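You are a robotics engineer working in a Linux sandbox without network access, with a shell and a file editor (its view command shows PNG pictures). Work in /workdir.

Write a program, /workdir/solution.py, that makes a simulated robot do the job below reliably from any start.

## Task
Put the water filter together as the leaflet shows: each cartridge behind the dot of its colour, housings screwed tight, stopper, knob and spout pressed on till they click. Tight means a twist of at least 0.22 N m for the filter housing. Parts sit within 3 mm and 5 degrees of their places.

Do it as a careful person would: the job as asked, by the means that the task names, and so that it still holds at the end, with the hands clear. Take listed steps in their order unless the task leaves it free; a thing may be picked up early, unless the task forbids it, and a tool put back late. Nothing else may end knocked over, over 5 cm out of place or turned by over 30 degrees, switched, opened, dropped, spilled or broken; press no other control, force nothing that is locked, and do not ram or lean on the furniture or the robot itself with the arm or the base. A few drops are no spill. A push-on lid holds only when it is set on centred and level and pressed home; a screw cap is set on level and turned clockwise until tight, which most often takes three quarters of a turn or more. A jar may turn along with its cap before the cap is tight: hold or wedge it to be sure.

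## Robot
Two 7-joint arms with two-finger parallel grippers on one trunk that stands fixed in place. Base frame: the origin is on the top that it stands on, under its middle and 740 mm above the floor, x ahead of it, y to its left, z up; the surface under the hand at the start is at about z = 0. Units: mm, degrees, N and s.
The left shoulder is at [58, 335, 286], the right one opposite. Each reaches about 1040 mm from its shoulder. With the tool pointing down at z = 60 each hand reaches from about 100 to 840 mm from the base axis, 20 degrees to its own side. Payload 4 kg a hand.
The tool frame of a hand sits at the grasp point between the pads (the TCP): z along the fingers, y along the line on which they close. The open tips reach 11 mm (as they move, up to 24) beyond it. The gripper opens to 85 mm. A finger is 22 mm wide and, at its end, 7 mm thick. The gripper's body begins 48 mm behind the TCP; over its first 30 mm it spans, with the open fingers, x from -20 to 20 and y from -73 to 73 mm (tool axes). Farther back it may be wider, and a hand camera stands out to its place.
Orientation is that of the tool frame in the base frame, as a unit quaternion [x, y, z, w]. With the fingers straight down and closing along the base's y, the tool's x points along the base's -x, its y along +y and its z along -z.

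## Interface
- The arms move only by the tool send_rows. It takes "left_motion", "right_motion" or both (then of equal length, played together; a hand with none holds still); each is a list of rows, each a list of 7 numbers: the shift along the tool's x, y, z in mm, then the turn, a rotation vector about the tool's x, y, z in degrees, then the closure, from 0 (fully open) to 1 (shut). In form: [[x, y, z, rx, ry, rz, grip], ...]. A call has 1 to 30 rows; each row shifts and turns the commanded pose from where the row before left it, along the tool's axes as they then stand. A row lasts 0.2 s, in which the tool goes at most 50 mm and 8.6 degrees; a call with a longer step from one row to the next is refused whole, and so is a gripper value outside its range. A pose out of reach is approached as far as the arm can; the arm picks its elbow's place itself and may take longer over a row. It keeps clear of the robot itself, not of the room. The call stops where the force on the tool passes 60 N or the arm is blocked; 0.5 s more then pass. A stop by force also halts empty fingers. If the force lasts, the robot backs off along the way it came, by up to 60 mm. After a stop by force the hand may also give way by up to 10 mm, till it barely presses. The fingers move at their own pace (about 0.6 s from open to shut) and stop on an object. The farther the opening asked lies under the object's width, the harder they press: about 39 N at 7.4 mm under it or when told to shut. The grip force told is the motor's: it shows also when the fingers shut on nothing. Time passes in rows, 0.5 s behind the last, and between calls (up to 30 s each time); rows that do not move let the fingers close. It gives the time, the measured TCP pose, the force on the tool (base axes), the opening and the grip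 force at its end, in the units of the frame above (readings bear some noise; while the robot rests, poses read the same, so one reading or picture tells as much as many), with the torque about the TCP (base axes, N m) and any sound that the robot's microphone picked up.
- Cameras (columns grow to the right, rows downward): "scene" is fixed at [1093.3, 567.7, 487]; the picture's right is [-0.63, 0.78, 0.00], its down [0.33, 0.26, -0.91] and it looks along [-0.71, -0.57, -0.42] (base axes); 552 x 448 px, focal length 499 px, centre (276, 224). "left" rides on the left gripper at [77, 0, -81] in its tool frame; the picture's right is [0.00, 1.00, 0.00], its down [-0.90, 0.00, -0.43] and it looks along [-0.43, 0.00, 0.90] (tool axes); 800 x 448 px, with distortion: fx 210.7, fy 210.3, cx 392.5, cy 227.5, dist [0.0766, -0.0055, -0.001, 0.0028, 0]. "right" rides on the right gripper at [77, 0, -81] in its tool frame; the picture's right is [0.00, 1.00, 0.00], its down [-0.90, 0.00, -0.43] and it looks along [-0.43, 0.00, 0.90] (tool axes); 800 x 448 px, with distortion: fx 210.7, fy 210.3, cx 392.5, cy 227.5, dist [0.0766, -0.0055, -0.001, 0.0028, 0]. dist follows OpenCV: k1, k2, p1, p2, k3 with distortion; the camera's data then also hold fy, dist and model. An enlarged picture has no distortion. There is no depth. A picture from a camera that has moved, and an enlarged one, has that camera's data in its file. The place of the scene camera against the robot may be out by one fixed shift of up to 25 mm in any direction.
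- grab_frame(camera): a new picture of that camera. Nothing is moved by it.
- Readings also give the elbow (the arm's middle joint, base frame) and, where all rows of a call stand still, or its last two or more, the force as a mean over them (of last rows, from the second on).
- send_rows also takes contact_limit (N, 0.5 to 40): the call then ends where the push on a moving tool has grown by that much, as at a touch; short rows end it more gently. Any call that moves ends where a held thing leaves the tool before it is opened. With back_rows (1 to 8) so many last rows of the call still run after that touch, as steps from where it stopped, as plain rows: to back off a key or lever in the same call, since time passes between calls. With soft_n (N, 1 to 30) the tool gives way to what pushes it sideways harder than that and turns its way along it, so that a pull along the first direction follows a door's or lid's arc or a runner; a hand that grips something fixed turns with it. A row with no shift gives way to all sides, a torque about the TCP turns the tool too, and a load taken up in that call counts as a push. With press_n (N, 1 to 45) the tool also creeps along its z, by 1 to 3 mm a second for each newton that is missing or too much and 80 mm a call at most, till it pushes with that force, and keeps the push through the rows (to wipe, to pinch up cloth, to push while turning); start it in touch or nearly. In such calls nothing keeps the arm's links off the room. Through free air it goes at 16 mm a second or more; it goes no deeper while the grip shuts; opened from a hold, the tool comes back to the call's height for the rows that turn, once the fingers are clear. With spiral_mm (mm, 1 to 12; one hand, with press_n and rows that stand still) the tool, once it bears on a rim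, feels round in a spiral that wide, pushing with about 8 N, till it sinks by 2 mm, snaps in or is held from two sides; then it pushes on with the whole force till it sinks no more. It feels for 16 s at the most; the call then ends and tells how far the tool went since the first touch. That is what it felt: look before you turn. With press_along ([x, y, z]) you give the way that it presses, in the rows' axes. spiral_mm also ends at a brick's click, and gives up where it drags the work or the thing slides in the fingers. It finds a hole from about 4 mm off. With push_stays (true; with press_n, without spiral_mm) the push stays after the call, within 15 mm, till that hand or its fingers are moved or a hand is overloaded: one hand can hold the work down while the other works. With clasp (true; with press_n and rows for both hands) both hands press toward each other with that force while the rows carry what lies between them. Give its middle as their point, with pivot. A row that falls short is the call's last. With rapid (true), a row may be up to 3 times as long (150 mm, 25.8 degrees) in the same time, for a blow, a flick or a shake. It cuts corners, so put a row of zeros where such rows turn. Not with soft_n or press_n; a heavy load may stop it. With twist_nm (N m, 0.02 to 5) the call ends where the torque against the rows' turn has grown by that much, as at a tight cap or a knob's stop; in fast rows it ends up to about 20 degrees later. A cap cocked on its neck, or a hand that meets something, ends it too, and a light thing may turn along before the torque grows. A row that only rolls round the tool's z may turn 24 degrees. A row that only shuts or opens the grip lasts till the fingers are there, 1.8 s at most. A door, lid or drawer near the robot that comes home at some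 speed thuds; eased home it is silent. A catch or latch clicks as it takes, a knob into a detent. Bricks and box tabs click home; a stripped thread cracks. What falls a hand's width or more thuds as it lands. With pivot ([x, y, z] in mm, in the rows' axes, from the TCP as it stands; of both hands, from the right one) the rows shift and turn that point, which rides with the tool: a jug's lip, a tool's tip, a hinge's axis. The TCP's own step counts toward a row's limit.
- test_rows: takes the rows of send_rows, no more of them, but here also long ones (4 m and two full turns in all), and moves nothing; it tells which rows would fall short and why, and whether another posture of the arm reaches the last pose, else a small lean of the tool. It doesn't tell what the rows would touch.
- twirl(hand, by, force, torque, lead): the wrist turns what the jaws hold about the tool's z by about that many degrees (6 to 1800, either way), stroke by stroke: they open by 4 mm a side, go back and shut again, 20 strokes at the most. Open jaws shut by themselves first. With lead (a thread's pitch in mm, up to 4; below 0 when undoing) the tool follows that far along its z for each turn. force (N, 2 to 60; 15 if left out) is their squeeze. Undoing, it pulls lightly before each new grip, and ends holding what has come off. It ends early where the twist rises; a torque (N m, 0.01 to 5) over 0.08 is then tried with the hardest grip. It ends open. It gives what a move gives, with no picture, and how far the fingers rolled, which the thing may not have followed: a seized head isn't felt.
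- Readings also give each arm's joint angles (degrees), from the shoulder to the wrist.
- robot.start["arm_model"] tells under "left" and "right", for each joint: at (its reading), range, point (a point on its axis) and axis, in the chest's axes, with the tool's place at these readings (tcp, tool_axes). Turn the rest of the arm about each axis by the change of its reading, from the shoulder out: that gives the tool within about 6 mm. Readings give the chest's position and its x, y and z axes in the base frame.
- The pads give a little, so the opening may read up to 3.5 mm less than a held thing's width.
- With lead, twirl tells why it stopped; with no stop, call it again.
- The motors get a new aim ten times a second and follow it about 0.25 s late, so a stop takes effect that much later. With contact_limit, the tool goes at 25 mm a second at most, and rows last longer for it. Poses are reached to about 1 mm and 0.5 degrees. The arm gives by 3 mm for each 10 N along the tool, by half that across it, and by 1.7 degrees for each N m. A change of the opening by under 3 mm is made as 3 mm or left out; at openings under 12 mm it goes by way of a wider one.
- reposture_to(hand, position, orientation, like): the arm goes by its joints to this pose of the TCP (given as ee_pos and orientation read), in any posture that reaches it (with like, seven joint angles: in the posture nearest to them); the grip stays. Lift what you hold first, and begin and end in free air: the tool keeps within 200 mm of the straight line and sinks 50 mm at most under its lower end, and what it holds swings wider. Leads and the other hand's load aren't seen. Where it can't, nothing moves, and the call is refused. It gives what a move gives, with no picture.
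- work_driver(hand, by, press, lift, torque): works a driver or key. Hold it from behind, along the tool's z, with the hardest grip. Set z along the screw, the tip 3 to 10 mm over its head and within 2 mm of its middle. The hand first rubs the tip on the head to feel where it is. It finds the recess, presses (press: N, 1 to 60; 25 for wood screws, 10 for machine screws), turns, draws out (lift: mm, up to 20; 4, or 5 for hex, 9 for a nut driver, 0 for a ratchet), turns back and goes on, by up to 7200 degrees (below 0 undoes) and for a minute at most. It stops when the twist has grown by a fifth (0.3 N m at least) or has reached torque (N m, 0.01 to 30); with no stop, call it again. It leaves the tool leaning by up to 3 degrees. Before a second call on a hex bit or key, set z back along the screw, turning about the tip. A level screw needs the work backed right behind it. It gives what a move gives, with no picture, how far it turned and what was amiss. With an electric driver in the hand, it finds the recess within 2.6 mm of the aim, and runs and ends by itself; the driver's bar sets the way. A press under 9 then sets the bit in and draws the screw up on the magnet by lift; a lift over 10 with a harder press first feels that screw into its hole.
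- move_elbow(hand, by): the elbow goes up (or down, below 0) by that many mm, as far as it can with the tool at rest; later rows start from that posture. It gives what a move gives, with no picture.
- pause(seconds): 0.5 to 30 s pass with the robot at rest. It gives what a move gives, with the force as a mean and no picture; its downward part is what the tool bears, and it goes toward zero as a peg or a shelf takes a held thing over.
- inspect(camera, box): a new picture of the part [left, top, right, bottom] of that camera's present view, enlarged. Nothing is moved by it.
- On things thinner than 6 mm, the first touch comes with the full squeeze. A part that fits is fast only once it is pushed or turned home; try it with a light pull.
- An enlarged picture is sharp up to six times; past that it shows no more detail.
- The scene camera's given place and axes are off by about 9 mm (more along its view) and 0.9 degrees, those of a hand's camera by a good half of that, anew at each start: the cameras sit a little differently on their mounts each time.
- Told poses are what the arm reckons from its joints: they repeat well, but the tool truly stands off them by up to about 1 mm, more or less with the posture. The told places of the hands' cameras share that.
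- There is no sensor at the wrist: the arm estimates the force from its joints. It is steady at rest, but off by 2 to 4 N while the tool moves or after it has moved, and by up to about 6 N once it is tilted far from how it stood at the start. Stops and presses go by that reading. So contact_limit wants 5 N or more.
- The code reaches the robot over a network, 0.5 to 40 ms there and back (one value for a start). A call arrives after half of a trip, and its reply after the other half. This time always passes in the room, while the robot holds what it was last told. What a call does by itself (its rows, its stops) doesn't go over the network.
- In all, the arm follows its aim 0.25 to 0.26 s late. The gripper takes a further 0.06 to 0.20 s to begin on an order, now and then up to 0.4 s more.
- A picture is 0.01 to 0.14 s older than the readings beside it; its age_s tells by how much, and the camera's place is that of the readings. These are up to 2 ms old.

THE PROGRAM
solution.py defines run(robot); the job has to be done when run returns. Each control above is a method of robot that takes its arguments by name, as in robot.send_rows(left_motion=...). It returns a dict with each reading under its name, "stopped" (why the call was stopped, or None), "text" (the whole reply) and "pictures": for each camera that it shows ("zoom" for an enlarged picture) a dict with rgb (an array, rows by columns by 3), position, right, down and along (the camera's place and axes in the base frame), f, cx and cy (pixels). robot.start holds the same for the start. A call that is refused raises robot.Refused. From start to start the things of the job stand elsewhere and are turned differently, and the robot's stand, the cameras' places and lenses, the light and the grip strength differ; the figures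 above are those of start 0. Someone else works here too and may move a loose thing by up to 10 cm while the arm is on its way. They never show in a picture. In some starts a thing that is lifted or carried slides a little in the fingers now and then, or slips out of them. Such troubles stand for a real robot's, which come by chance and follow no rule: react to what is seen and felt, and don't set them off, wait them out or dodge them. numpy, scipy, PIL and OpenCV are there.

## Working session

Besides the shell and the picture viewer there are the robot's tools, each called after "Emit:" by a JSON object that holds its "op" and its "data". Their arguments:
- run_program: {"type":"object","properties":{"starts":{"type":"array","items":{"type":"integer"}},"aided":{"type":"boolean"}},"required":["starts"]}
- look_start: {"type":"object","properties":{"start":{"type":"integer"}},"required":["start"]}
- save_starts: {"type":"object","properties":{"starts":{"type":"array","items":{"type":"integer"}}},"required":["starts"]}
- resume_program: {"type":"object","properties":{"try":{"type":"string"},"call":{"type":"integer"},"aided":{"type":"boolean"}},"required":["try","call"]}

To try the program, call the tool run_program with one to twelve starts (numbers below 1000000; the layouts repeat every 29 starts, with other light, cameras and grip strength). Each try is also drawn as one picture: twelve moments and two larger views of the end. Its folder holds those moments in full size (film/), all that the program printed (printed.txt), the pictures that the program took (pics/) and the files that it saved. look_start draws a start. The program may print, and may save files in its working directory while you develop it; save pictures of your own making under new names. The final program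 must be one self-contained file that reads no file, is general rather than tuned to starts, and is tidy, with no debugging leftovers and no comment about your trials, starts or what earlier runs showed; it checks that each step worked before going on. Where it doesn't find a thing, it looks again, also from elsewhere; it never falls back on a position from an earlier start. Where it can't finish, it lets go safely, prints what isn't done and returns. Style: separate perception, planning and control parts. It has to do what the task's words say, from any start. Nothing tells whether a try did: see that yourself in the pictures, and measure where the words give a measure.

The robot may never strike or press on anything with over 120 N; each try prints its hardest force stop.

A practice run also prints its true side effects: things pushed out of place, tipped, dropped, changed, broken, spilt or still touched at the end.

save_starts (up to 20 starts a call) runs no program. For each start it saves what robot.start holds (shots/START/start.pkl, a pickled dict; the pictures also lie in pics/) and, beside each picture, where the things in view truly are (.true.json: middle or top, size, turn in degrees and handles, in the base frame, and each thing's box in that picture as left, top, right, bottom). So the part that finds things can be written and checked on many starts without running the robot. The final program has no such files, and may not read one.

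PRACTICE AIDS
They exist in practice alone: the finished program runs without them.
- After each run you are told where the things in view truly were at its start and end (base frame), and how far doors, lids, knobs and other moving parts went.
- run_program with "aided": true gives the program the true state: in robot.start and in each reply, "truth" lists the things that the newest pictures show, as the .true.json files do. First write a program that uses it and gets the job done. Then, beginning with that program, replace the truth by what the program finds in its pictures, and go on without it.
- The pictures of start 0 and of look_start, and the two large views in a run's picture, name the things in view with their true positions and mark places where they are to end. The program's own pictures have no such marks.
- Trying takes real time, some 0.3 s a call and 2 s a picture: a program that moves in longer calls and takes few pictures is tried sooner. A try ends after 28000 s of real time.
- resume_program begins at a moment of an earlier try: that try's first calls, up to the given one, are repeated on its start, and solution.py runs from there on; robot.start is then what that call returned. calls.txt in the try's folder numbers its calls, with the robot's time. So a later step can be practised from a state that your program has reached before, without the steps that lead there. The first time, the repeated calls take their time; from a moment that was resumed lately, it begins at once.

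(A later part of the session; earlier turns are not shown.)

```bash
cd /workdir; ls; wc -l src/* dev/*.py; cat src/00_head.py src/10_models.py src/20_views.py
```

```text
dev
pics
runs
shots
solution.py
src
start0
  103 src/00_head.py
   44 src/10_models.py
   85 src/20_views.py
   79 src/21_base.py
  104 src/30_kin.py
  182 src/31_world.py
  112 src/40_control.py
  696 dev/_sol.py
   86 dev/ex_common.py
   19 dev/ex_tail.py
   57 dev/exlib.py
   52 dev/geo.py
   14 dev/layouts.py
   25 dev/lib.py
   21 dev/log.py
   14 dev/mont.py
   23 dev/plot.py
   12 dev/t1.py
   19 dev/t2.py
   23 dev/t3.py
   37 dev/t4.py
   15 dev/t5.py
 1822 total
"""Assembles the water filter: knob and stopper, rings, cartridges, housings, spout.

The file has four parts: geometry helpers, perception, planning and control;
the job at the end strings them together. Units are mm, degrees and N.
"""
from dataclasses import dataclass, field

import cv2
import numpy as np
from scipy.ndimage import gaussian_filter1d
from scipy.optimize import least_squares
from scipy.sparse.csgraph import dijkstra
from scipy.spatial.transform import Rotation

# ======================================================================
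# Geometry helpers
# ======================================================================

EX, EY, EZ = np.eye(3)
HANDS = ("left", "right")


def unit(v):
    v = np.asarray(v, float)
    return v / np.maximum(np.linalg.norm(v, axis=-1, keepdims=True), 1e-9)


def turn(axis, degrees):
    """Rotation matrix about an axis."""
    return Rotation.from_rotvec(unit(axis) * degrees, degrees=True).as_matrix()


def rotvec(matrix):
    return Rotation.from_matrix(matrix).as_rotvec(degrees=True)


def from_rotvec(vector):
    return Rotation.from_rotvec(vector, degrees=True).as_matrix()


def heading(v):
    return np.degrees(np.arctan2(v[1], v[0]))


def angle_between(a, b):
    return np.degrees(np.arccos(np.clip(unit(a) @ unit(b), -1, 1)))


def align(a, b):
    """Smallest rotation that takes direction a to direction b."""
    axis = np.cross(a, b)
    if np.linalg.norm(axis) < 1e-9:
        axis = np.cross(a, EX if abs(unit(a)[0]) < 0.9 else EY)
    return turn(axis, angle_between(a, b))


@dataclass
class Pose:
    p: np.ndarray
    R: np.ndarray = field(default_factory=lambda: np.eye(3))

    def __post_init__(self):
        self.p = np.asarray(self.p, float)

    def __matmul__(self, other):
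        return Pose(self.p + self.R @ other.p, self.R @ other.R)

    def inv(self):
        return Pose(-self.R.T @ self.p, self.R.T)

    def apply(self, points):
        return np.asarray(points, float) @ self.R.T + self.p

    def local(self, points):
        return (np.asarray(points, float) - self.p) @ self.R

    def shifted(self, by):
        return Pose(self.p + by, self.R)

    def raised(self, by):
        return self.shifted(EZ * by)

    def backed(self, by):
        """The pose drawn back along its own z."""
        return self.shifted(-self.z * by)

    def toward(self, other, share):
        return Pose(self.p + share * (other.p - self.p),
                    self.R @ from_rotvec(share * rotvec(self.R.T @ other.R)))

    def gap(self, other):
        """Distance and angle to another pose."""
        return np.linalg.norm(other.p - self.p), np.linalg.norm(rotvec(self.R.T @ other.R))

    @property
    def z(self):
        return self.R[:, 2]


def tool_down(yaw, pitch=0.0, roll=0.0):
    """Tool orientation, fingers down; pitch leans it about the closing line, roll across it."""
    return turn(EZ, yaw) @ np.diag([-1.0, 1.0, -1.0]) @ turn(EX, roll) @ turn(EY, pitch)


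# ======================================================================
# Shapes of the kit and of the gripper
# ======================================================================

# The filter's base, in its own frame: origin on the table under its middle,
# x toward the spout's end, y toward the wall.
DECK = 30.0
BASE_HALF = np.array([165.0, 65.0])
BOSSES = np.array([[-115.0, 15.0], [-25.0, 15.0], [65.0, 15.0]])
DOTS = BOSSES - [0.0, 58.0]
DRAIN_HOLE = np.array([-70.0, -43.0])
SPOUT_HOLE = np.array([135.0, 28.0])
TAP_STEM = np.array([135.0, -36.0])
MARKS = [(dot, 10.2) for dot in DOTS] + [(DRAIN_HOLE, 9.2), (SPOUT_HOLE, 9.2)]
BOSS_RADIUS, BOSS_TOP, SPIGOT_TOP, STEM_TOP = 21.5, 44.0, 60.0, 41.0
BACK_WALL, SIDE_WALL, TABLE_FRONT, TABLE_END = 385.0, -630.0, -400.0, 620.0

LEAFLET_WIDTH, LEAFLET_LENGTH, LEAFLET_LEAN, LEAFLET_FOOT = 420.0, 297.0, 27.0, 193.0
BLOCK_HALF = np.array([60.0, 35.0, 11.0])
BOARD_HALF = np.array([115.0, 40.0, 8.5])

FULL_OPENING = 85.0


def fingertip(opening):
    """How far the fingertips reach beyond the TCP at an opening."""
    return np.sqrt(57.1 ** 2 - (opening / 2 - 4.9) ** 2) - 32.0


def hand_spheres(opening):
    """The gripper with its camera as rows of x, y, z, radius in the tool frame."""
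    tip, y = fingertip(opening), opening / 2
    knuckle = np.array([0, 59, -63 - 24 * opening / FULL_OPENING])
    elbow = np.array([0, y + 21, tip - 52])
    finger = [[x, y + 3.6, tip - z, 3.6] for x in (-7.5, 0, 7.5) for z in (3.6, 10)]
    finger += [[x, y + 5.5, tip - z, 5.5] for x in (-6, 6) for z in (19, 29)]
    finger += [[x, y + 12, tip - 40, 11] for x in (-4, 4)]
    finger += [[*elbow, 13], [*(elbow + knuckle) / 2, 13], [*knuckle, 14], [0, 18, -69, 21]]
    body = [[0, 0, -100, 39], [0, 0, -135, 41], [82, 0, -90, 23], [55, 0, -118, 17],
            [52, 22, -162, 28], [52, -22, -162, 28], [0, 0, -175, 48]]
    finger = np.array(finger, float)
    return np.vstack([finger, finger * [1, -1, 1, 1], body])


# ======================================================================
# Perception: cameras
# ======================================================================

class View:
    """A picture together with the pose and lens of its camera."""

    def __init__(self, picture, hand, tool, opening, correction):
        self.rgb = np.asarray(picture["rgb"], np.float32)
        self.hand, self.tool, self.opening = hand, tool, opening
        axes = np.c_[picture["right"], picture["down"], picture["along"]]
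        self.told = Pose(picture["position"], Rotation.from_matrix(axes).as_matrix())
        self.pose = self.told @ correction
        self.focal = np.array([picture["f"], picture.get("fy", picture["f"])])
        self.centre = np.array([picture["cx"], picture["cy"]])
        self.dist = np.array(picture.get("dist", np.zeros(5)), float)
        self.size = np.array(self.rgb.shape[1::-1])
        self.maps = {}

    def project(self, points, pose=None):
        """Pixels of points; those behind the camera or far off its axis land far outside."""
        local = (pose or self.pose).local(points)
        depth = np.maximum(local[..., 2], 1e-6)
        x, y = local[..., 0] / depth, local[..., 1] / depth
        r2 = np.minimum(x * x + y * y, 6.0)
        k1, k2, p1, p2, k3 = self.dist
        k = 1 + r2 * (k1 + r2 * (k2 + r2 * k3))
        if self.dist.any():
            x, y = x.clip(-9, 9), y.clip(-9, 9)
            x, y = (x * k + 2 * p1 * x * y + p2 * (r2 + 2 * x * x),
                    y * k + 2 * p2 * x * y + p1 * (r2 + 2 * y * y))
        return (np.stack([x, y], -1) * self.focal + self.centre).clip(-9999, 9999)

    def inside(self, pixels, border=1):
        return ((pixels >= border) & (pixels <= self.size - 1 - border)).all(-1)

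    def pixel_size(self, point):
        """Millimetres per pixel at a point."""
        return max(self.pose.local(point)[2], 20.0) / self.focal[0]

    def plan(self, frame, half, step, image=None):
        """The picture as seen from straight above the frame's x-y plane; y grows with the rows."""
        x, y = (np.arange(-h, h + step / 2, step) for h in half)
        grid = np.stack([*np.meshgrid(x, y), np.zeros((len(y), len(x)))], -1)
        pixels = self.project(frame.apply(grid)).astype(np.float32)
        return cv2.remap(self.rgb if image is None else image, pixels, None, cv2.INTER_LINEAR)

    @property
    def free(self):
        """1 where the hand's own fingers do not cover the picture."""
        if "free" not in self.maps:
            mask = np.ones(self.size[::-1], np.uint8)
            tip, y = fingertip(self.opening), self.opening / 2
            limbs = [[(x, b, z) for x in (-12, 12) for b, z in
                      ((y - 1, tip + 1), (y + 9, tip + 1), (y - 1, tip - 40), (y + 17, tip - 30))],
                     [(x, b, z) for x in (-20, 20) for b, z in
                      ((y - 1, tip - 38), (y + 17, tip - 28), (y + 36, tip - 48), (76, -60), (8, -65))],
                     [(x, b, z) for x in (-22, 22) for b in (-35, 35) for z in (-46, -62)]]
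            for limb in limbs:
                for side in (1, -1):
                    pixels = self.project(self.tool.apply(np.array(limb) * [1, side, 1]))
                    cv2.fillConvexPoly(mask, cv2.convexHull(pixels.astype(np.int32)), 0)
            self.maps["free"] = mask.astype(np.float32)
        return self.maps["free"]


def sample(image, pixels):
    """Interpolated values of a picture at pixels; 0 outside."""
    flat = pixels.reshape(-1, 2).astype(np.float32)
    rows = -(-len(flat) // 1024)
    padded = np.zeros((rows * 1024, 2), np.float32)
    padded[:len(flat)] = flat
    values = cv2.remap(image, padded.reshape(rows, 1024, 2), None, cv2.INTER_LINEAR)
    return values.reshape(rows * 1024, *image.shape[2:])[:len(flat)].reshape(*pixels.shape[:-1], *image.shape[2:])


def circle(radius, count):
    angles = np.arange(count) * 2 * np.pi / count
    return radius * np.c_[np.cos(angles), np.sin(angles), np.zeros(count)]


def flat_pose(x, y, yaw, z=0.0):
    return Pose([x, y, z], turn(EZ, yaw))
```

```bash
cd /workdir; cat src/21_base.py src/30_kin.py
```

```text
# ======================================================================
# Perception: the filter's base and the cameras' true places
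# ======================================================================

def base_template(step):
    """The base from above in grey: white deck, dark surround, bosses and marks."""
    x, y = np.meshgrid(np.arange(-184, 184.1, step), np.arange(-84, 84.1, step))
    image = np.where((abs(x) < BASE_HALF[0]) & (abs(y) < BASE_HALF[1]), 220.0, 70.0)
    for (cx, cy), radius in [(boss, 23) for boss in BOSSES] + MARKS:
        image[np.hypot(x - cx, y - cy) < radius] = 120 if radius != MARKS[0][1] else 140
    return cv2.GaussianBlur(image.astype(np.float32), (0, 0), 0.7)


def match_base(view, around, reach, yaws, step):
    """Best match of the base near a pose, as (score, pose)."""
    template, grey = base_template(step), view.rgb.min(2)
    half = np.array([184, 84]) + reach
    best = (-1.0, None)
    for yaw in yaws:
        frame = around @ flat_pose(0, 0, yaw)
        scores = cv2.matchTemplate(view.plan(frame.raised(DECK), half, step, grey), template,
                                   cv2.TM_CCOEFF_NORMED)
        _, score, _, place = cv2.minMaxLoc(scores)
        if score > best[0]:
            best = (score, frame @ flat_pose(*(np.array(place) * step - reach), 0))
    return best


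def find_base(views):
    """Rough pose of the base from wide views, or None."""
    score, pose = max((match_base(view, flat_pose(420, 0, 0), 320, range(0, 360, 5), 4) for view in views),
                      key=lambda match: match[0])
    return pose if score > 0.7 else None


def measure_mark(view, centre, radius):
    """Pixel of the middle of a round mark on the deck, or None."""
    spokes, grey = circle(1, 60), view.rgb[..., 1:].sum(2)
    for reach in (4.5, 2.5, 1.5):
        radii = radius + np.arange(-reach, reach, 0.1)
        pixels = view.project(centre + spokes[:, None] * radii[:, None])
        if not view.inside(pixels).all() or sample(view.free, pixels).min() < 0.5:
            return None
        rise = gaussian_filter1d(sample(grey, pixels), 3, axis=1, order=1, mode="nearest")
        rim = spokes[:, :2] * radii[rise.argmax(1), None]
        fit = least_squares(lambda c: np.linalg.norm(rim - c[:2], axis=1) - c[2], [0, 0, radius],
                            loss="cauchy", f_scale=0.25)
        centre = centre + [*fit.x[:2], 0]
    if np.median(abs(fit.fun)) > 0.25 or abs(fit.x[2] - radius) > 0.8:
        return None
    return view.project(centre)


def sight_marks(view, base, search):
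    """Sightings (view, mark on the deck, pixel) of the base's round marks."""
    score, seen = match_base(view, base, 24, np.arange(-4, 4.1, 1), 2) if search else (1, base)
    if score < 0.6:
        return []
    marks = [(np.array([*mark, DECK + 0.3]), radius) for mark, radius in MARKS]
    found = [(view, mark, measure_mark(view, seen.apply(mark), radius)) for mark, radius in marks]
    return [sighting for sighting in found if sighting[2] is not None]


def adjust(sightings, base):
    """Pose of the base and each camera's offset from its told place that fit the sightings."""
    def unpack(x):
        offsets = {hand: Pose(v[:3], from_rotvec(v[3:])) for hand, v in zip(HANDS, x[4:].reshape(2, 6))}
        return flat_pose(*x[:4]), offsets

    def misfit(x):
        pose, offsets = unpack(x)
        errors = [(view.project(pose.apply(mark), view.told @ offsets[view.hand]) - pixel)
                  * view.pixel_size(pose.apply(mark)) / 0.3 for view, mark, pixel in sightings]
        return np.concatenate([*errors, [x[3] / 0.3], x[4:] / np.tile([5, 5, 8, 0.7, 0.7, 0.7], 2)])

    fit = least_squares(misfit, np.r_[base.p[:2], heading(base.R[:, 0]), np.zeros(13)], loss="soft_l1")
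    return unpack(fit.x)


# ======================================================================
# Planning: arm kinematics
# ======================================================================

def spin(axis, radians):
    """Rotation matrices about one axis for an array of angles."""
    k = np.cross(np.eye(3), axis)
    s, c = np.sin(radians)[:, None, None], np.cos(radians)[:, None, None]
    return np.eye(3) + s * k + (1 - c) * (k @ k)


def zyz_angles(R, flip):
    """Z-Y-Z Euler angles of rotation matrices; flip (+1 or -1) is the middle angle's sign."""
    return np.degrees(np.stack([np.arctan2(flip * R[:, 1, 2], flip * R[:, 0, 2]),
                                flip * np.arccos(np.clip(R[:, 2, 2], -1, 1)),
                                np.arctan2(flip * R[:, 2, 1], -flip * R[:, 2, 0])], 1))


class Arm:
    """Forward and inverse kinematics of one arm, for many postures at once."""

    def __init__(self, model, chest):
        self.points = chest.apply(model["point"])
        self.axes = unit(model["axis"]) @ chest.R.T
        self.tool = chest @ Pose(model["tcp"], np.array(model["tool_axes"]).T)
        self.low, self.high = np.array(model["range"], float).T
        points, axes, tcp, R = self.forward(-np.array([model["at"]], float))
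        self.points, self.axes = points[0], axes[0]
        self.tool = Pose(tcp[0], Rotation.from_matrix(R[0]).as_matrix())
        self.shoulder = self.points[1]
        self.upper = self.points[3, 2] - self.points[1, 2]
        self.fore = self.points[5, 2] - self.points[3, 2]
        self.hand = self.tool.p[2] - self.points[5, 2]
        self.signs = np.sign(self.axes.sum(1))

    def forward(self, q):
        """Joint points, joint axes, tool position and tool orientation."""
        R = np.tile(np.eye(3), (len(q), 1, 1))
        t = np.zeros((len(q), 3))
        points, axes = [], []
        for point, axis, angle in zip(self.points, self.axes, np.radians(q).T):
            points.append(R @ point + t)
            axes.append(R @ axis)
            R = R @ spin(axis, angle)
            t = points[-1] - R @ point
        return np.stack(points, 1), np.stack(axes, 1), R @ self.tool.p + t, R @ self.tool.R

    def pose(self, q):
        _, _, tcp, R = self.forward(np.array([q], float))
        return Pose(tcp[0], R[0])

    def settle(self, q, p, R, rounds=3):
        """Least joint change that brings postures q to the poses; also the remaining error."""
        lever = 300.0
        for _ in range(rounds):
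            points, axes, tcp, now = self.forward(q)
            twist = Rotation.from_matrix(R @ now.transpose(0, 2, 1)).as_rotvec()
            error = np.concatenate([p - tcp, lever * twist], 1)
            J = np.concatenate([np.cross(axes, tcp[:, None] - points), lever * axes], 2)
            step = J @ np.linalg.solve(J.transpose(0, 2, 1) @ J + 9 * np.eye(6), error[..., None])
            q = q + np.degrees(step[..., 0]).clip(-15, 15)
        return q, np.linalg.norm(error, axis=1)

    def postures(self, pose, swivels=np.arange(-75, 76, 15)):
        """Postures with the elbow above or beside the arm that reach a pose."""
        span = pose.p - self.hand * pose.z - self.shoulder
        d = np.linalg.norm(span)
        if not abs(self.upper - self.fore) + 1 < d < self.upper + self.fore - 2:
            return np.zeros((0, 7))
        n = span / d
        along = (self.upper ** 2 - self.fore ** 2 + d * d) / (2 * d)
        up = unit(EZ - n * n[2])
        elbow = along * n + np.sqrt(self.upper ** 2 - along ** 2) * (spin(n, np.radians(swivels)) @ up)
        z = unit(elbow)
        fore = unit(span - elbow)
        bend = np.arccos(np.clip((z * fore).sum(1), -1, 1))
        x = unit(fore - z * np.cos(bend)[:, None])
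        upper = np.stack([x, np.cross(z, x), z], 2)
        wrist = (upper @ spin(EY, bend)).transpose(0, 2, 1) @ pose.R @ self.tool.R.T
        q = np.concatenate([np.c_[zyz_angles(upper, a), np.degrees(bend), zyz_angles(wrist, b)]
                            for a in (1, -1) for b in (1, -1)]) * self.signs
        q = q[self.margin(q) > 0]
        if not len(q):
            return q
        q, error = self.settle(q, pose.p, pose.R)
        return q[(error < 1.5) & (self.margin(q) > 0)]

    def margin(self, q):
        """Degrees to the nearest joint limit."""
        return np.minimum(q - self.low, self.high - q).min(-1)

    def follow(self, q, start, end):
        """Postures along a straight tool move, and whether each arm keeps up."""
        distance, angle = start.gap(end)
        steps = int(max(1, np.ceil(distance / 25), np.ceil(angle / 10)))
        path, keeps_up = [], np.ones(len(q), bool)
        for share in np.arange(1, steps + 1) / steps:
            pose = start.toward(end, share)
            q, error = self.settle(q, pose.p, pose.R)
            keeps_up &= error < 1.5
            path.append(q)
        return np.stack(path, 1), keeps_up
```

```bash
cd /workdir; cat src/31_world.py src/40_control.py
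```

```text
# ======================================================================
# Planning: obstacles, postures and routes
# ======================================================================

@dataclass
class Solid:
    """A box, or an upright cylinder in its own frame, given by half sizes."""
    pose: Pose
    half: tuple
    round: bool = False

    def distance(self, points):
        d = np.abs(self.pose.local(points))
        if self.round:
            d = np.stack([np.hypot(d[..., 0], d[..., 1]) - self.half[0], d[..., 2] - self.half[2]], -1)
        else:
            d = d - self.half
        return np.linalg.norm(np.maximum(d, 0), axis=-1) + np.minimum(d.max(-1), 0)


def rod(a, b, radius):
    a, b = np.asarray(a, float), np.asarray(b, float)
    return Solid(Pose((a + b) / 2, align(EZ, b - a)), (radius, radius, np.linalg.norm(b - a) / 2), True)


def clearance(solids, centres, radii, enough=60.0):
    """Least distance of each set of spheres from the solids, told up to `enough`."""
    least = np.full(centres.shape[:-2], enough)
    flat = centres.reshape(-1, 3)
    low, high = flat.min(0), flat.max(0)
    for solid in solids:
        away = np.linalg.norm(solid.pose.p - solid.pose.p.clip(low, high))
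        if away < np.linalg.norm(solid.half) + radii.max() + enough:
            least = np.minimum(least, (solid.distance(centres) - radii).min(-1))
    return least


def room_solids(base):
    """Table, walls, the robot's mast and the filter's base."""
    solids = [Solid(Pose([0, 0, -500]), (3000, 3000, 500)),
              Solid(base @ Pose([0, BACK_WALL + 500, 0]), (3000, 500, 3000)),
              Solid(base @ Pose([SIDE_WALL - 500, 0, 0]), (500, 3000, 3000)),
              rod([0, 0, 0], [0, 0, 70], 49), Solid(Pose([-22, 0, 80]), (105, 30, 20)),
              rod([0, 0, 90], [-240, 0, 1090], 26),
              Solid(base.raised(DECK / 2), (*BASE_HALF, DECK / 2)),
              Solid(base.raised(3), (BASE_HALF[0] + 24, 12, 3)),
              rod(base.apply([*TAP_STEM, DECK]), base.apply([*TAP_STEM, STEM_TOP]), 3.5)]
    for boss in BOSSES:
        foot = base.apply([*boss, DECK])
        solids += [rod(foot, base.apply([*boss, BOSS_TOP]), BOSS_RADIUS),
                   rod(foot, base.apply([*boss, SPIGOT_TOP]), 5)]
    return solids


def leaflet_solids(pose):
    """The leaning sheet and its foot; the pose is at the middle of its lower edge, y backward."""
    sheet = pose @ Pose([0, 0, 0], turn(EX, -LEAFLET_LEAN))
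    return [Solid(sheet @ Pose([0, 3, LEAFLET_LENGTH / 2]), (LEAFLET_WIDTH / 2 + 4, 8, LEAFLET_LENGTH / 2 + 4)),
            Solid(pose @ Pose([0, LEAFLET_FOOT / 2, 2]), (LEAFLET_WIDTH / 2 + 4, LEAFLET_FOOT / 2, 4))]


class Planner:
    """Finds clear postures and routes for one arm among solids, the other arm standing still."""

    def __init__(self, arms, joints, hand, solids):
        self.arm, self.now, self.solids = arms[hand], joints[hand], solids
        other = HANDS[1 - HANDS.index(hand)]
        points, _, tcp, R = (v[0] for v in arms[other].forward(joints[other][None]))
        self.robot = [rod(arm.shoulder * [1, 1, 0], arm.shoulder + 55 * EZ, 56) for arm in arms.values()]
        self.stranger = [self.robot[HANDS.index(other)], rod(points[1], points[3], 66), rod(points[3], points[5], 62),
                         Solid(Pose(points[3]), (62, 62, 62)), Solid(Pose(points[5]), (55, 55, 55)),
                         Solid(Pose(tcp, R) @ Pose([28, 0, -140]), (80, 76, 166))]

    def hand_clearance(self, poses, spheres):
        """Room around the hand, and what it holds, at each tool pose."""
        centres = np.stack([pose.apply(spheres[:, :3]) for pose in poses])
        return np.minimum(clearance(self.solids, centres, spheres[:, 3]),
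                          clearance(self.robot + self.stranger, centres, spheres[:, 3]) - 12)

    def link_clearance(self, q):
        """Room around the arm's links, less what their rough shapes may be off by."""
        points, _, tcp, R = self.arm.forward(q)
        shoulder, elbow, wrist = points[:, 1], points[:, 3], points[:, 5]
        flange = tcp - 200 * R[..., 2]
        centres = np.stack([shoulder + s * (elbow - shoulder) for s in (0.3, 0.45, 0.6, 0.75, 0.88, 1)]
                           + [elbow + s * (wrist - elbow) for s in (0.2, 0.4, 0.6, 0.8, 1)]
                           + [wrist + s * (flange - wrist) for s in (0.5, 1)], 1)
        radii = np.array([52, 50, 50, 52, 58, 64, 56, 50, 46, 48, 56, 50, 46], float)
        least = clearance(self.solids + self.stranger, centres, radii)
        return np.minimum(least, clearance(self.robot, centres[:, 8:], radii[8:])) - 10

    def clearance(self, q, spheres):
        _, _, tcp, R = self.arm.forward(q)
        centres = tcp[:, None] + spheres[:, :3] @ R.transpose(0, 2, 1)
        return np.minimum.reduce([self.link_clearance(q), clearance(self.solids, centres, spheres[:, 3]),
                                  clearance(self.robot + self.stranger, centres, spheres[:, 3]) - 12])

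    def effort(self, q, since):
        """About the seconds it takes to go from one posture to others."""
        change = np.abs(q - since)
        return change[..., :6].max(-1) / 20 + change[..., 6] / 100

    def posture(self, poses, since=None, margin=6.0):
        """Best (cost, posture) at the first pose from which straight moves lead through the rest."""
        q = self.arm.postures(poses[0])
        if not len(q):
            return None
        since = self.now if since is None else since
        near, error = self.arm.settle(since[None], poses[0].p, poses[0].R, rounds=12)
        q = np.vstack([q, near[error < 1]])
        path, fine = q[:, None], np.ones(len(q), bool)
        for start, end in zip(poses, poses[1:]):
            more, keeps_up = self.arm.follow(path[:, -1], start, end)
            path, fine = np.concatenate([path, more], 1), fine & keeps_up
        limits = self.arm.margin(path).min(1)
        fine &= limits > margin
        if not fine.any():
            return None
        path, limits = path[fine], limits[fine]
        room = self.link_clearance(path.reshape(-1, 7)).reshape(path.shape[:2]).min(1)
        elbow = self.arm.forward(path[:, 0])[0][:, 3, 2]
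        cost = (self.effort(path[:, 0], since) + np.maximum(25 - limits, 0) / 3 + np.maximum(35 - room, 0) / 4
                + (710 - elbow) / 60 + np.maximum(15 - np.abs(path[..., 5]).min(1), 0) / 3)
        cost[room < 4] = np.inf
        best = cost.argmin()
        return (cost[best], path[best, 0]) if np.isfinite(cost[best]) else None

    def sweep(self, a, b):
        """Postures along a move by the joints, close enough to test for collisions."""
        change = np.abs(b - a)
        steps = int(max(change[:4].max() / 1.2, change[4:6].max() / 2.5, change[6] / 8)) + 2
        return np.linspace(a, b, steps)

    def route(self, goal, spheres):
        """Postures that lead to the goal by clear joint moves, or None."""
        ends = np.array([self.now, goal])
        need = min(22.0, self.clearance(ends, spheres).min() - 2)
        nodes = [self.now, goal, np.r_[self.now[:6], goal[6]], np.r_[goal[:6], self.now[6]]]
        for q in ends:
            pose = self.arm.pose(q)
            for lift in (EZ * 50, EZ * 120, EZ * 220, -pose.z * 70):
                path, keeps_up = self.arm.follow(q[None], pose, pose.shifted(lift))
                if keeps_up[0]:
                    nodes += [path[0, -1], np.r_[path[0, -1, :6], ends[:, 6].sum() - q[6]]]
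        scatter, blocked, passed = np.random.default_rng(0), set(), set()
        nodes = np.array(nodes)
        for spread in (0, 15, 30, 50, 70):
            extra = self.now + scatter.random((spread * 2, 1)) * (goal - self.now)
            extra = extra + scatter.normal(0, spread, extra.shape) - [0, spread / 2, 0, 0, 0, 0, 0]
            fresh = np.vstack([nodes[2:], extra]) if not spread else extra
            fresh = fresh[(self.arm.margin(fresh) > 4) & (self.clearance(fresh, spheres) >= need)]
            nodes = np.vstack([nodes[:2] if not spread else nodes, fresh])
            path = self.search(nodes, spheres, need, blocked, passed)
            if path is not None:
                return path
        return None

    def search(self, nodes, spheres, need, blocked, passed):
        """Shortest way from node 0 to node 1; a move is tested only once it lies on such a way."""
        change = np.abs(nodes[:, None] - nodes)
        cost = np.where(change[..., :6].max(-1) < 1e-6, change[..., 6] / 100, change.max(-1) / 20) + 0.8
        for edge in blocked:
            cost[edge] = cost[edge[::-1]] = np.inf
        for _ in range(120):
            _, before = dijkstra(cost, indices=0, return_predecessors=True)
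            if before[1] < 0:
                return None
            way = [1]
            while way[0] != 0:
                way.insert(0, before[way[0]])
            for edge in zip(way, way[1:]):
                if edge not in passed:
                    if self.clearance(self.sweep(*nodes[list(edge)]), spheres).min() < need:
                        blocked.add(edge)
                        cost[edge] = cost[edge[::-1]] = np.inf
                        break
                    passed.add(edge)
            else:
                return nodes[way[1:]]
        return None


# ======================================================================
# Control: the robot's arms, grippers and cameras
# ======================================================================

class Trouble(Exception):
    """A step did not go as planned."""


class Rig:
    """Thin layer over the robot's calls that keeps its latest readings."""

    def __init__(self, robot):
        self.robot, self.state = robot, robot.start
        chest = Pose(self.state["chest position"], np.array(self.state["chest axes"]).T)
        self.arms = {hand: Arm(self.state["arm_model"][hand], chest) for hand in HANDS}
        self.closure = {hand: 0.0 if self.width(hand) > 80 else 1.0 for hand in HANDS}
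        self.aim = {hand: self.pose(hand) for hand in HANDS}
        self.offsets = {hand: Pose(np.zeros(3)) for hand in HANDS}
        self.lenses = {hand: self.view_of(hand, self.state["pictures"][hand]) for hand in HANDS}

    def call(self, name, **arguments):
        self.state = getattr(self.robot, name)(**arguments)
        return self.state

    def expect(self, hand, aim):
        """Notes the commanded pose; where the robot ended the move by itself, that is the measured one."""
        distance, angle = aim.gap(self.pose(hand)) if aim else (np.inf, np.inf)
        self.aim[hand] = aim if not self.state["stopped"] and distance < 20 and angle < 6 else self.pose(hand)

    def pose(self, hand):
        return Pose(self.state[hand + "_ee_pos"], Rotation.from_quat(self.state[hand + "_orientation"]).as_matrix())

    def joints(self):
        return {hand: np.array(self.state[hand + "_joint angles"], float) for hand in HANDS}

    def width(self, hand):
        return self.state[hand + "_gripper_width"]

    def force(self, hand):
        return np.array(self.state[hand + "_contact_force"], float)

    def rows(self, hand, steps, **options):
        """Plays steps of six numbers in the tool frame, keeping the grip."""
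        for first in range(0, len(steps), 30):
            batch, aim = np.array(steps[first:first + 30], float), self.aim[hand]
            for step in batch:
                aim = aim @ Pose(step[:3], from_rotvec(step[3:]))
            self.call("send_rows", **{hand + "_motion": [[*step, self.closure[hand]] for step in batch.tolist()]},
                      **options)
            self.expect(hand, None if {"press_n", "soft_n"} & set(options) else aim)
            if self.state["stopped"]:
                break
        return self.state

    def line(self, hand, target, stride=40.0, **options):
        """Straight move of the tool, at most `stride` mm a row."""
        start = self.aim[hand]
        distance, angle = start.gap(target)
        count = int(max(1, np.ceil(distance / stride), np.ceil(angle / 8)))
        poses = [start.toward(target, i / count) for i in range(count + 1)]
        steps = [a.inv() @ b for a, b in zip(poses, poses[1:])]
        return self.rows(hand, [[*step.p, *rotvec(step.R)] for step in steps], **options)

    def roll(self, hand, degrees, **options):
        count = int(np.ceil(abs(degrees) / 20))
        return self.rows(hand, [[0, 0, 0, 0, 0, degrees / count]] * count, **options) if count else self.state

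    def rest(self, hand, count=2, **options):
        return self.rows(hand, [np.zeros(6)] * count, **options)

    def set_opening(self, hand, opening):
        self.closure[hand] = float(np.clip(1 - opening / FULL_OPENING, 0, 1))
        return self.rest(hand, 1)

    def swing(self, hand, goal):
        """Move by the joints to a posture, in pieces that the robot plays without detours."""
        arm, now = self.arms[hand], self.joints()[hand]
        if np.abs(goal - now)[:6].max() < 4 and abs(goal[6] - now[6]) > 15:
            return self.roll(hand, (goal[6] - now[6]) * arm.signs[6])
        path = arm.forward(np.linspace(now, goal, 11))[2]
        bows = np.linalg.norm(path - np.linspace(path[0], path[-1], 11), axis=1).max()
        if bows < 120 and path[:, 2].min() > path[[0, -1], 2].min() - 30:
            pose = arm.pose(goal)
            try:
                self.call("reposture_to", hand=hand, position=pose.p.tolist(),
                          orientation=Rotation.from_matrix(pose.R).as_quat().tolist(), like=goal.tolist())
                self.expect(hand, pose)
                return self.state
            except self.robot.Refused as refusal:
                if np.abs(goal - now).max() < 12:
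                    raise Trouble(f"the {hand} arm refused a move: {refusal}") from refusal
        if self.swing(hand, (now + goal) / 2)["stopped"]:
            return self.state
        return self.swing(hand, goal)

    def view_of(self, hand, picture):
        return View(picture, hand, self.pose(hand), self.width(hand), self.offsets[hand])

    def wide_view(self, hand):
        return self.view_of(hand, self.robot.grab_frame(camera=hand)["pictures"][hand])

    def close_view(self, hand, points):
        """Enlarged picture that holds the points, or None if they are out of sight."""
        lens = self.lenses[hand]
        pixels = lens.project(points, self.pose(hand) @ lens.tool.inv() @ lens.told @ self.offsets[hand])
        low, high = np.maximum(pixels.min(0) - 4, 0), np.minimum(pixels.max(0) + 4, lens.size)
        if (high - low).min() < 12:
            return None
        box = [int(v) for v in (*low, *high)]
        return self.view_of(hand, self.robot.inspect(camera=hand, box=box)["pictures"]["zoom"])
```

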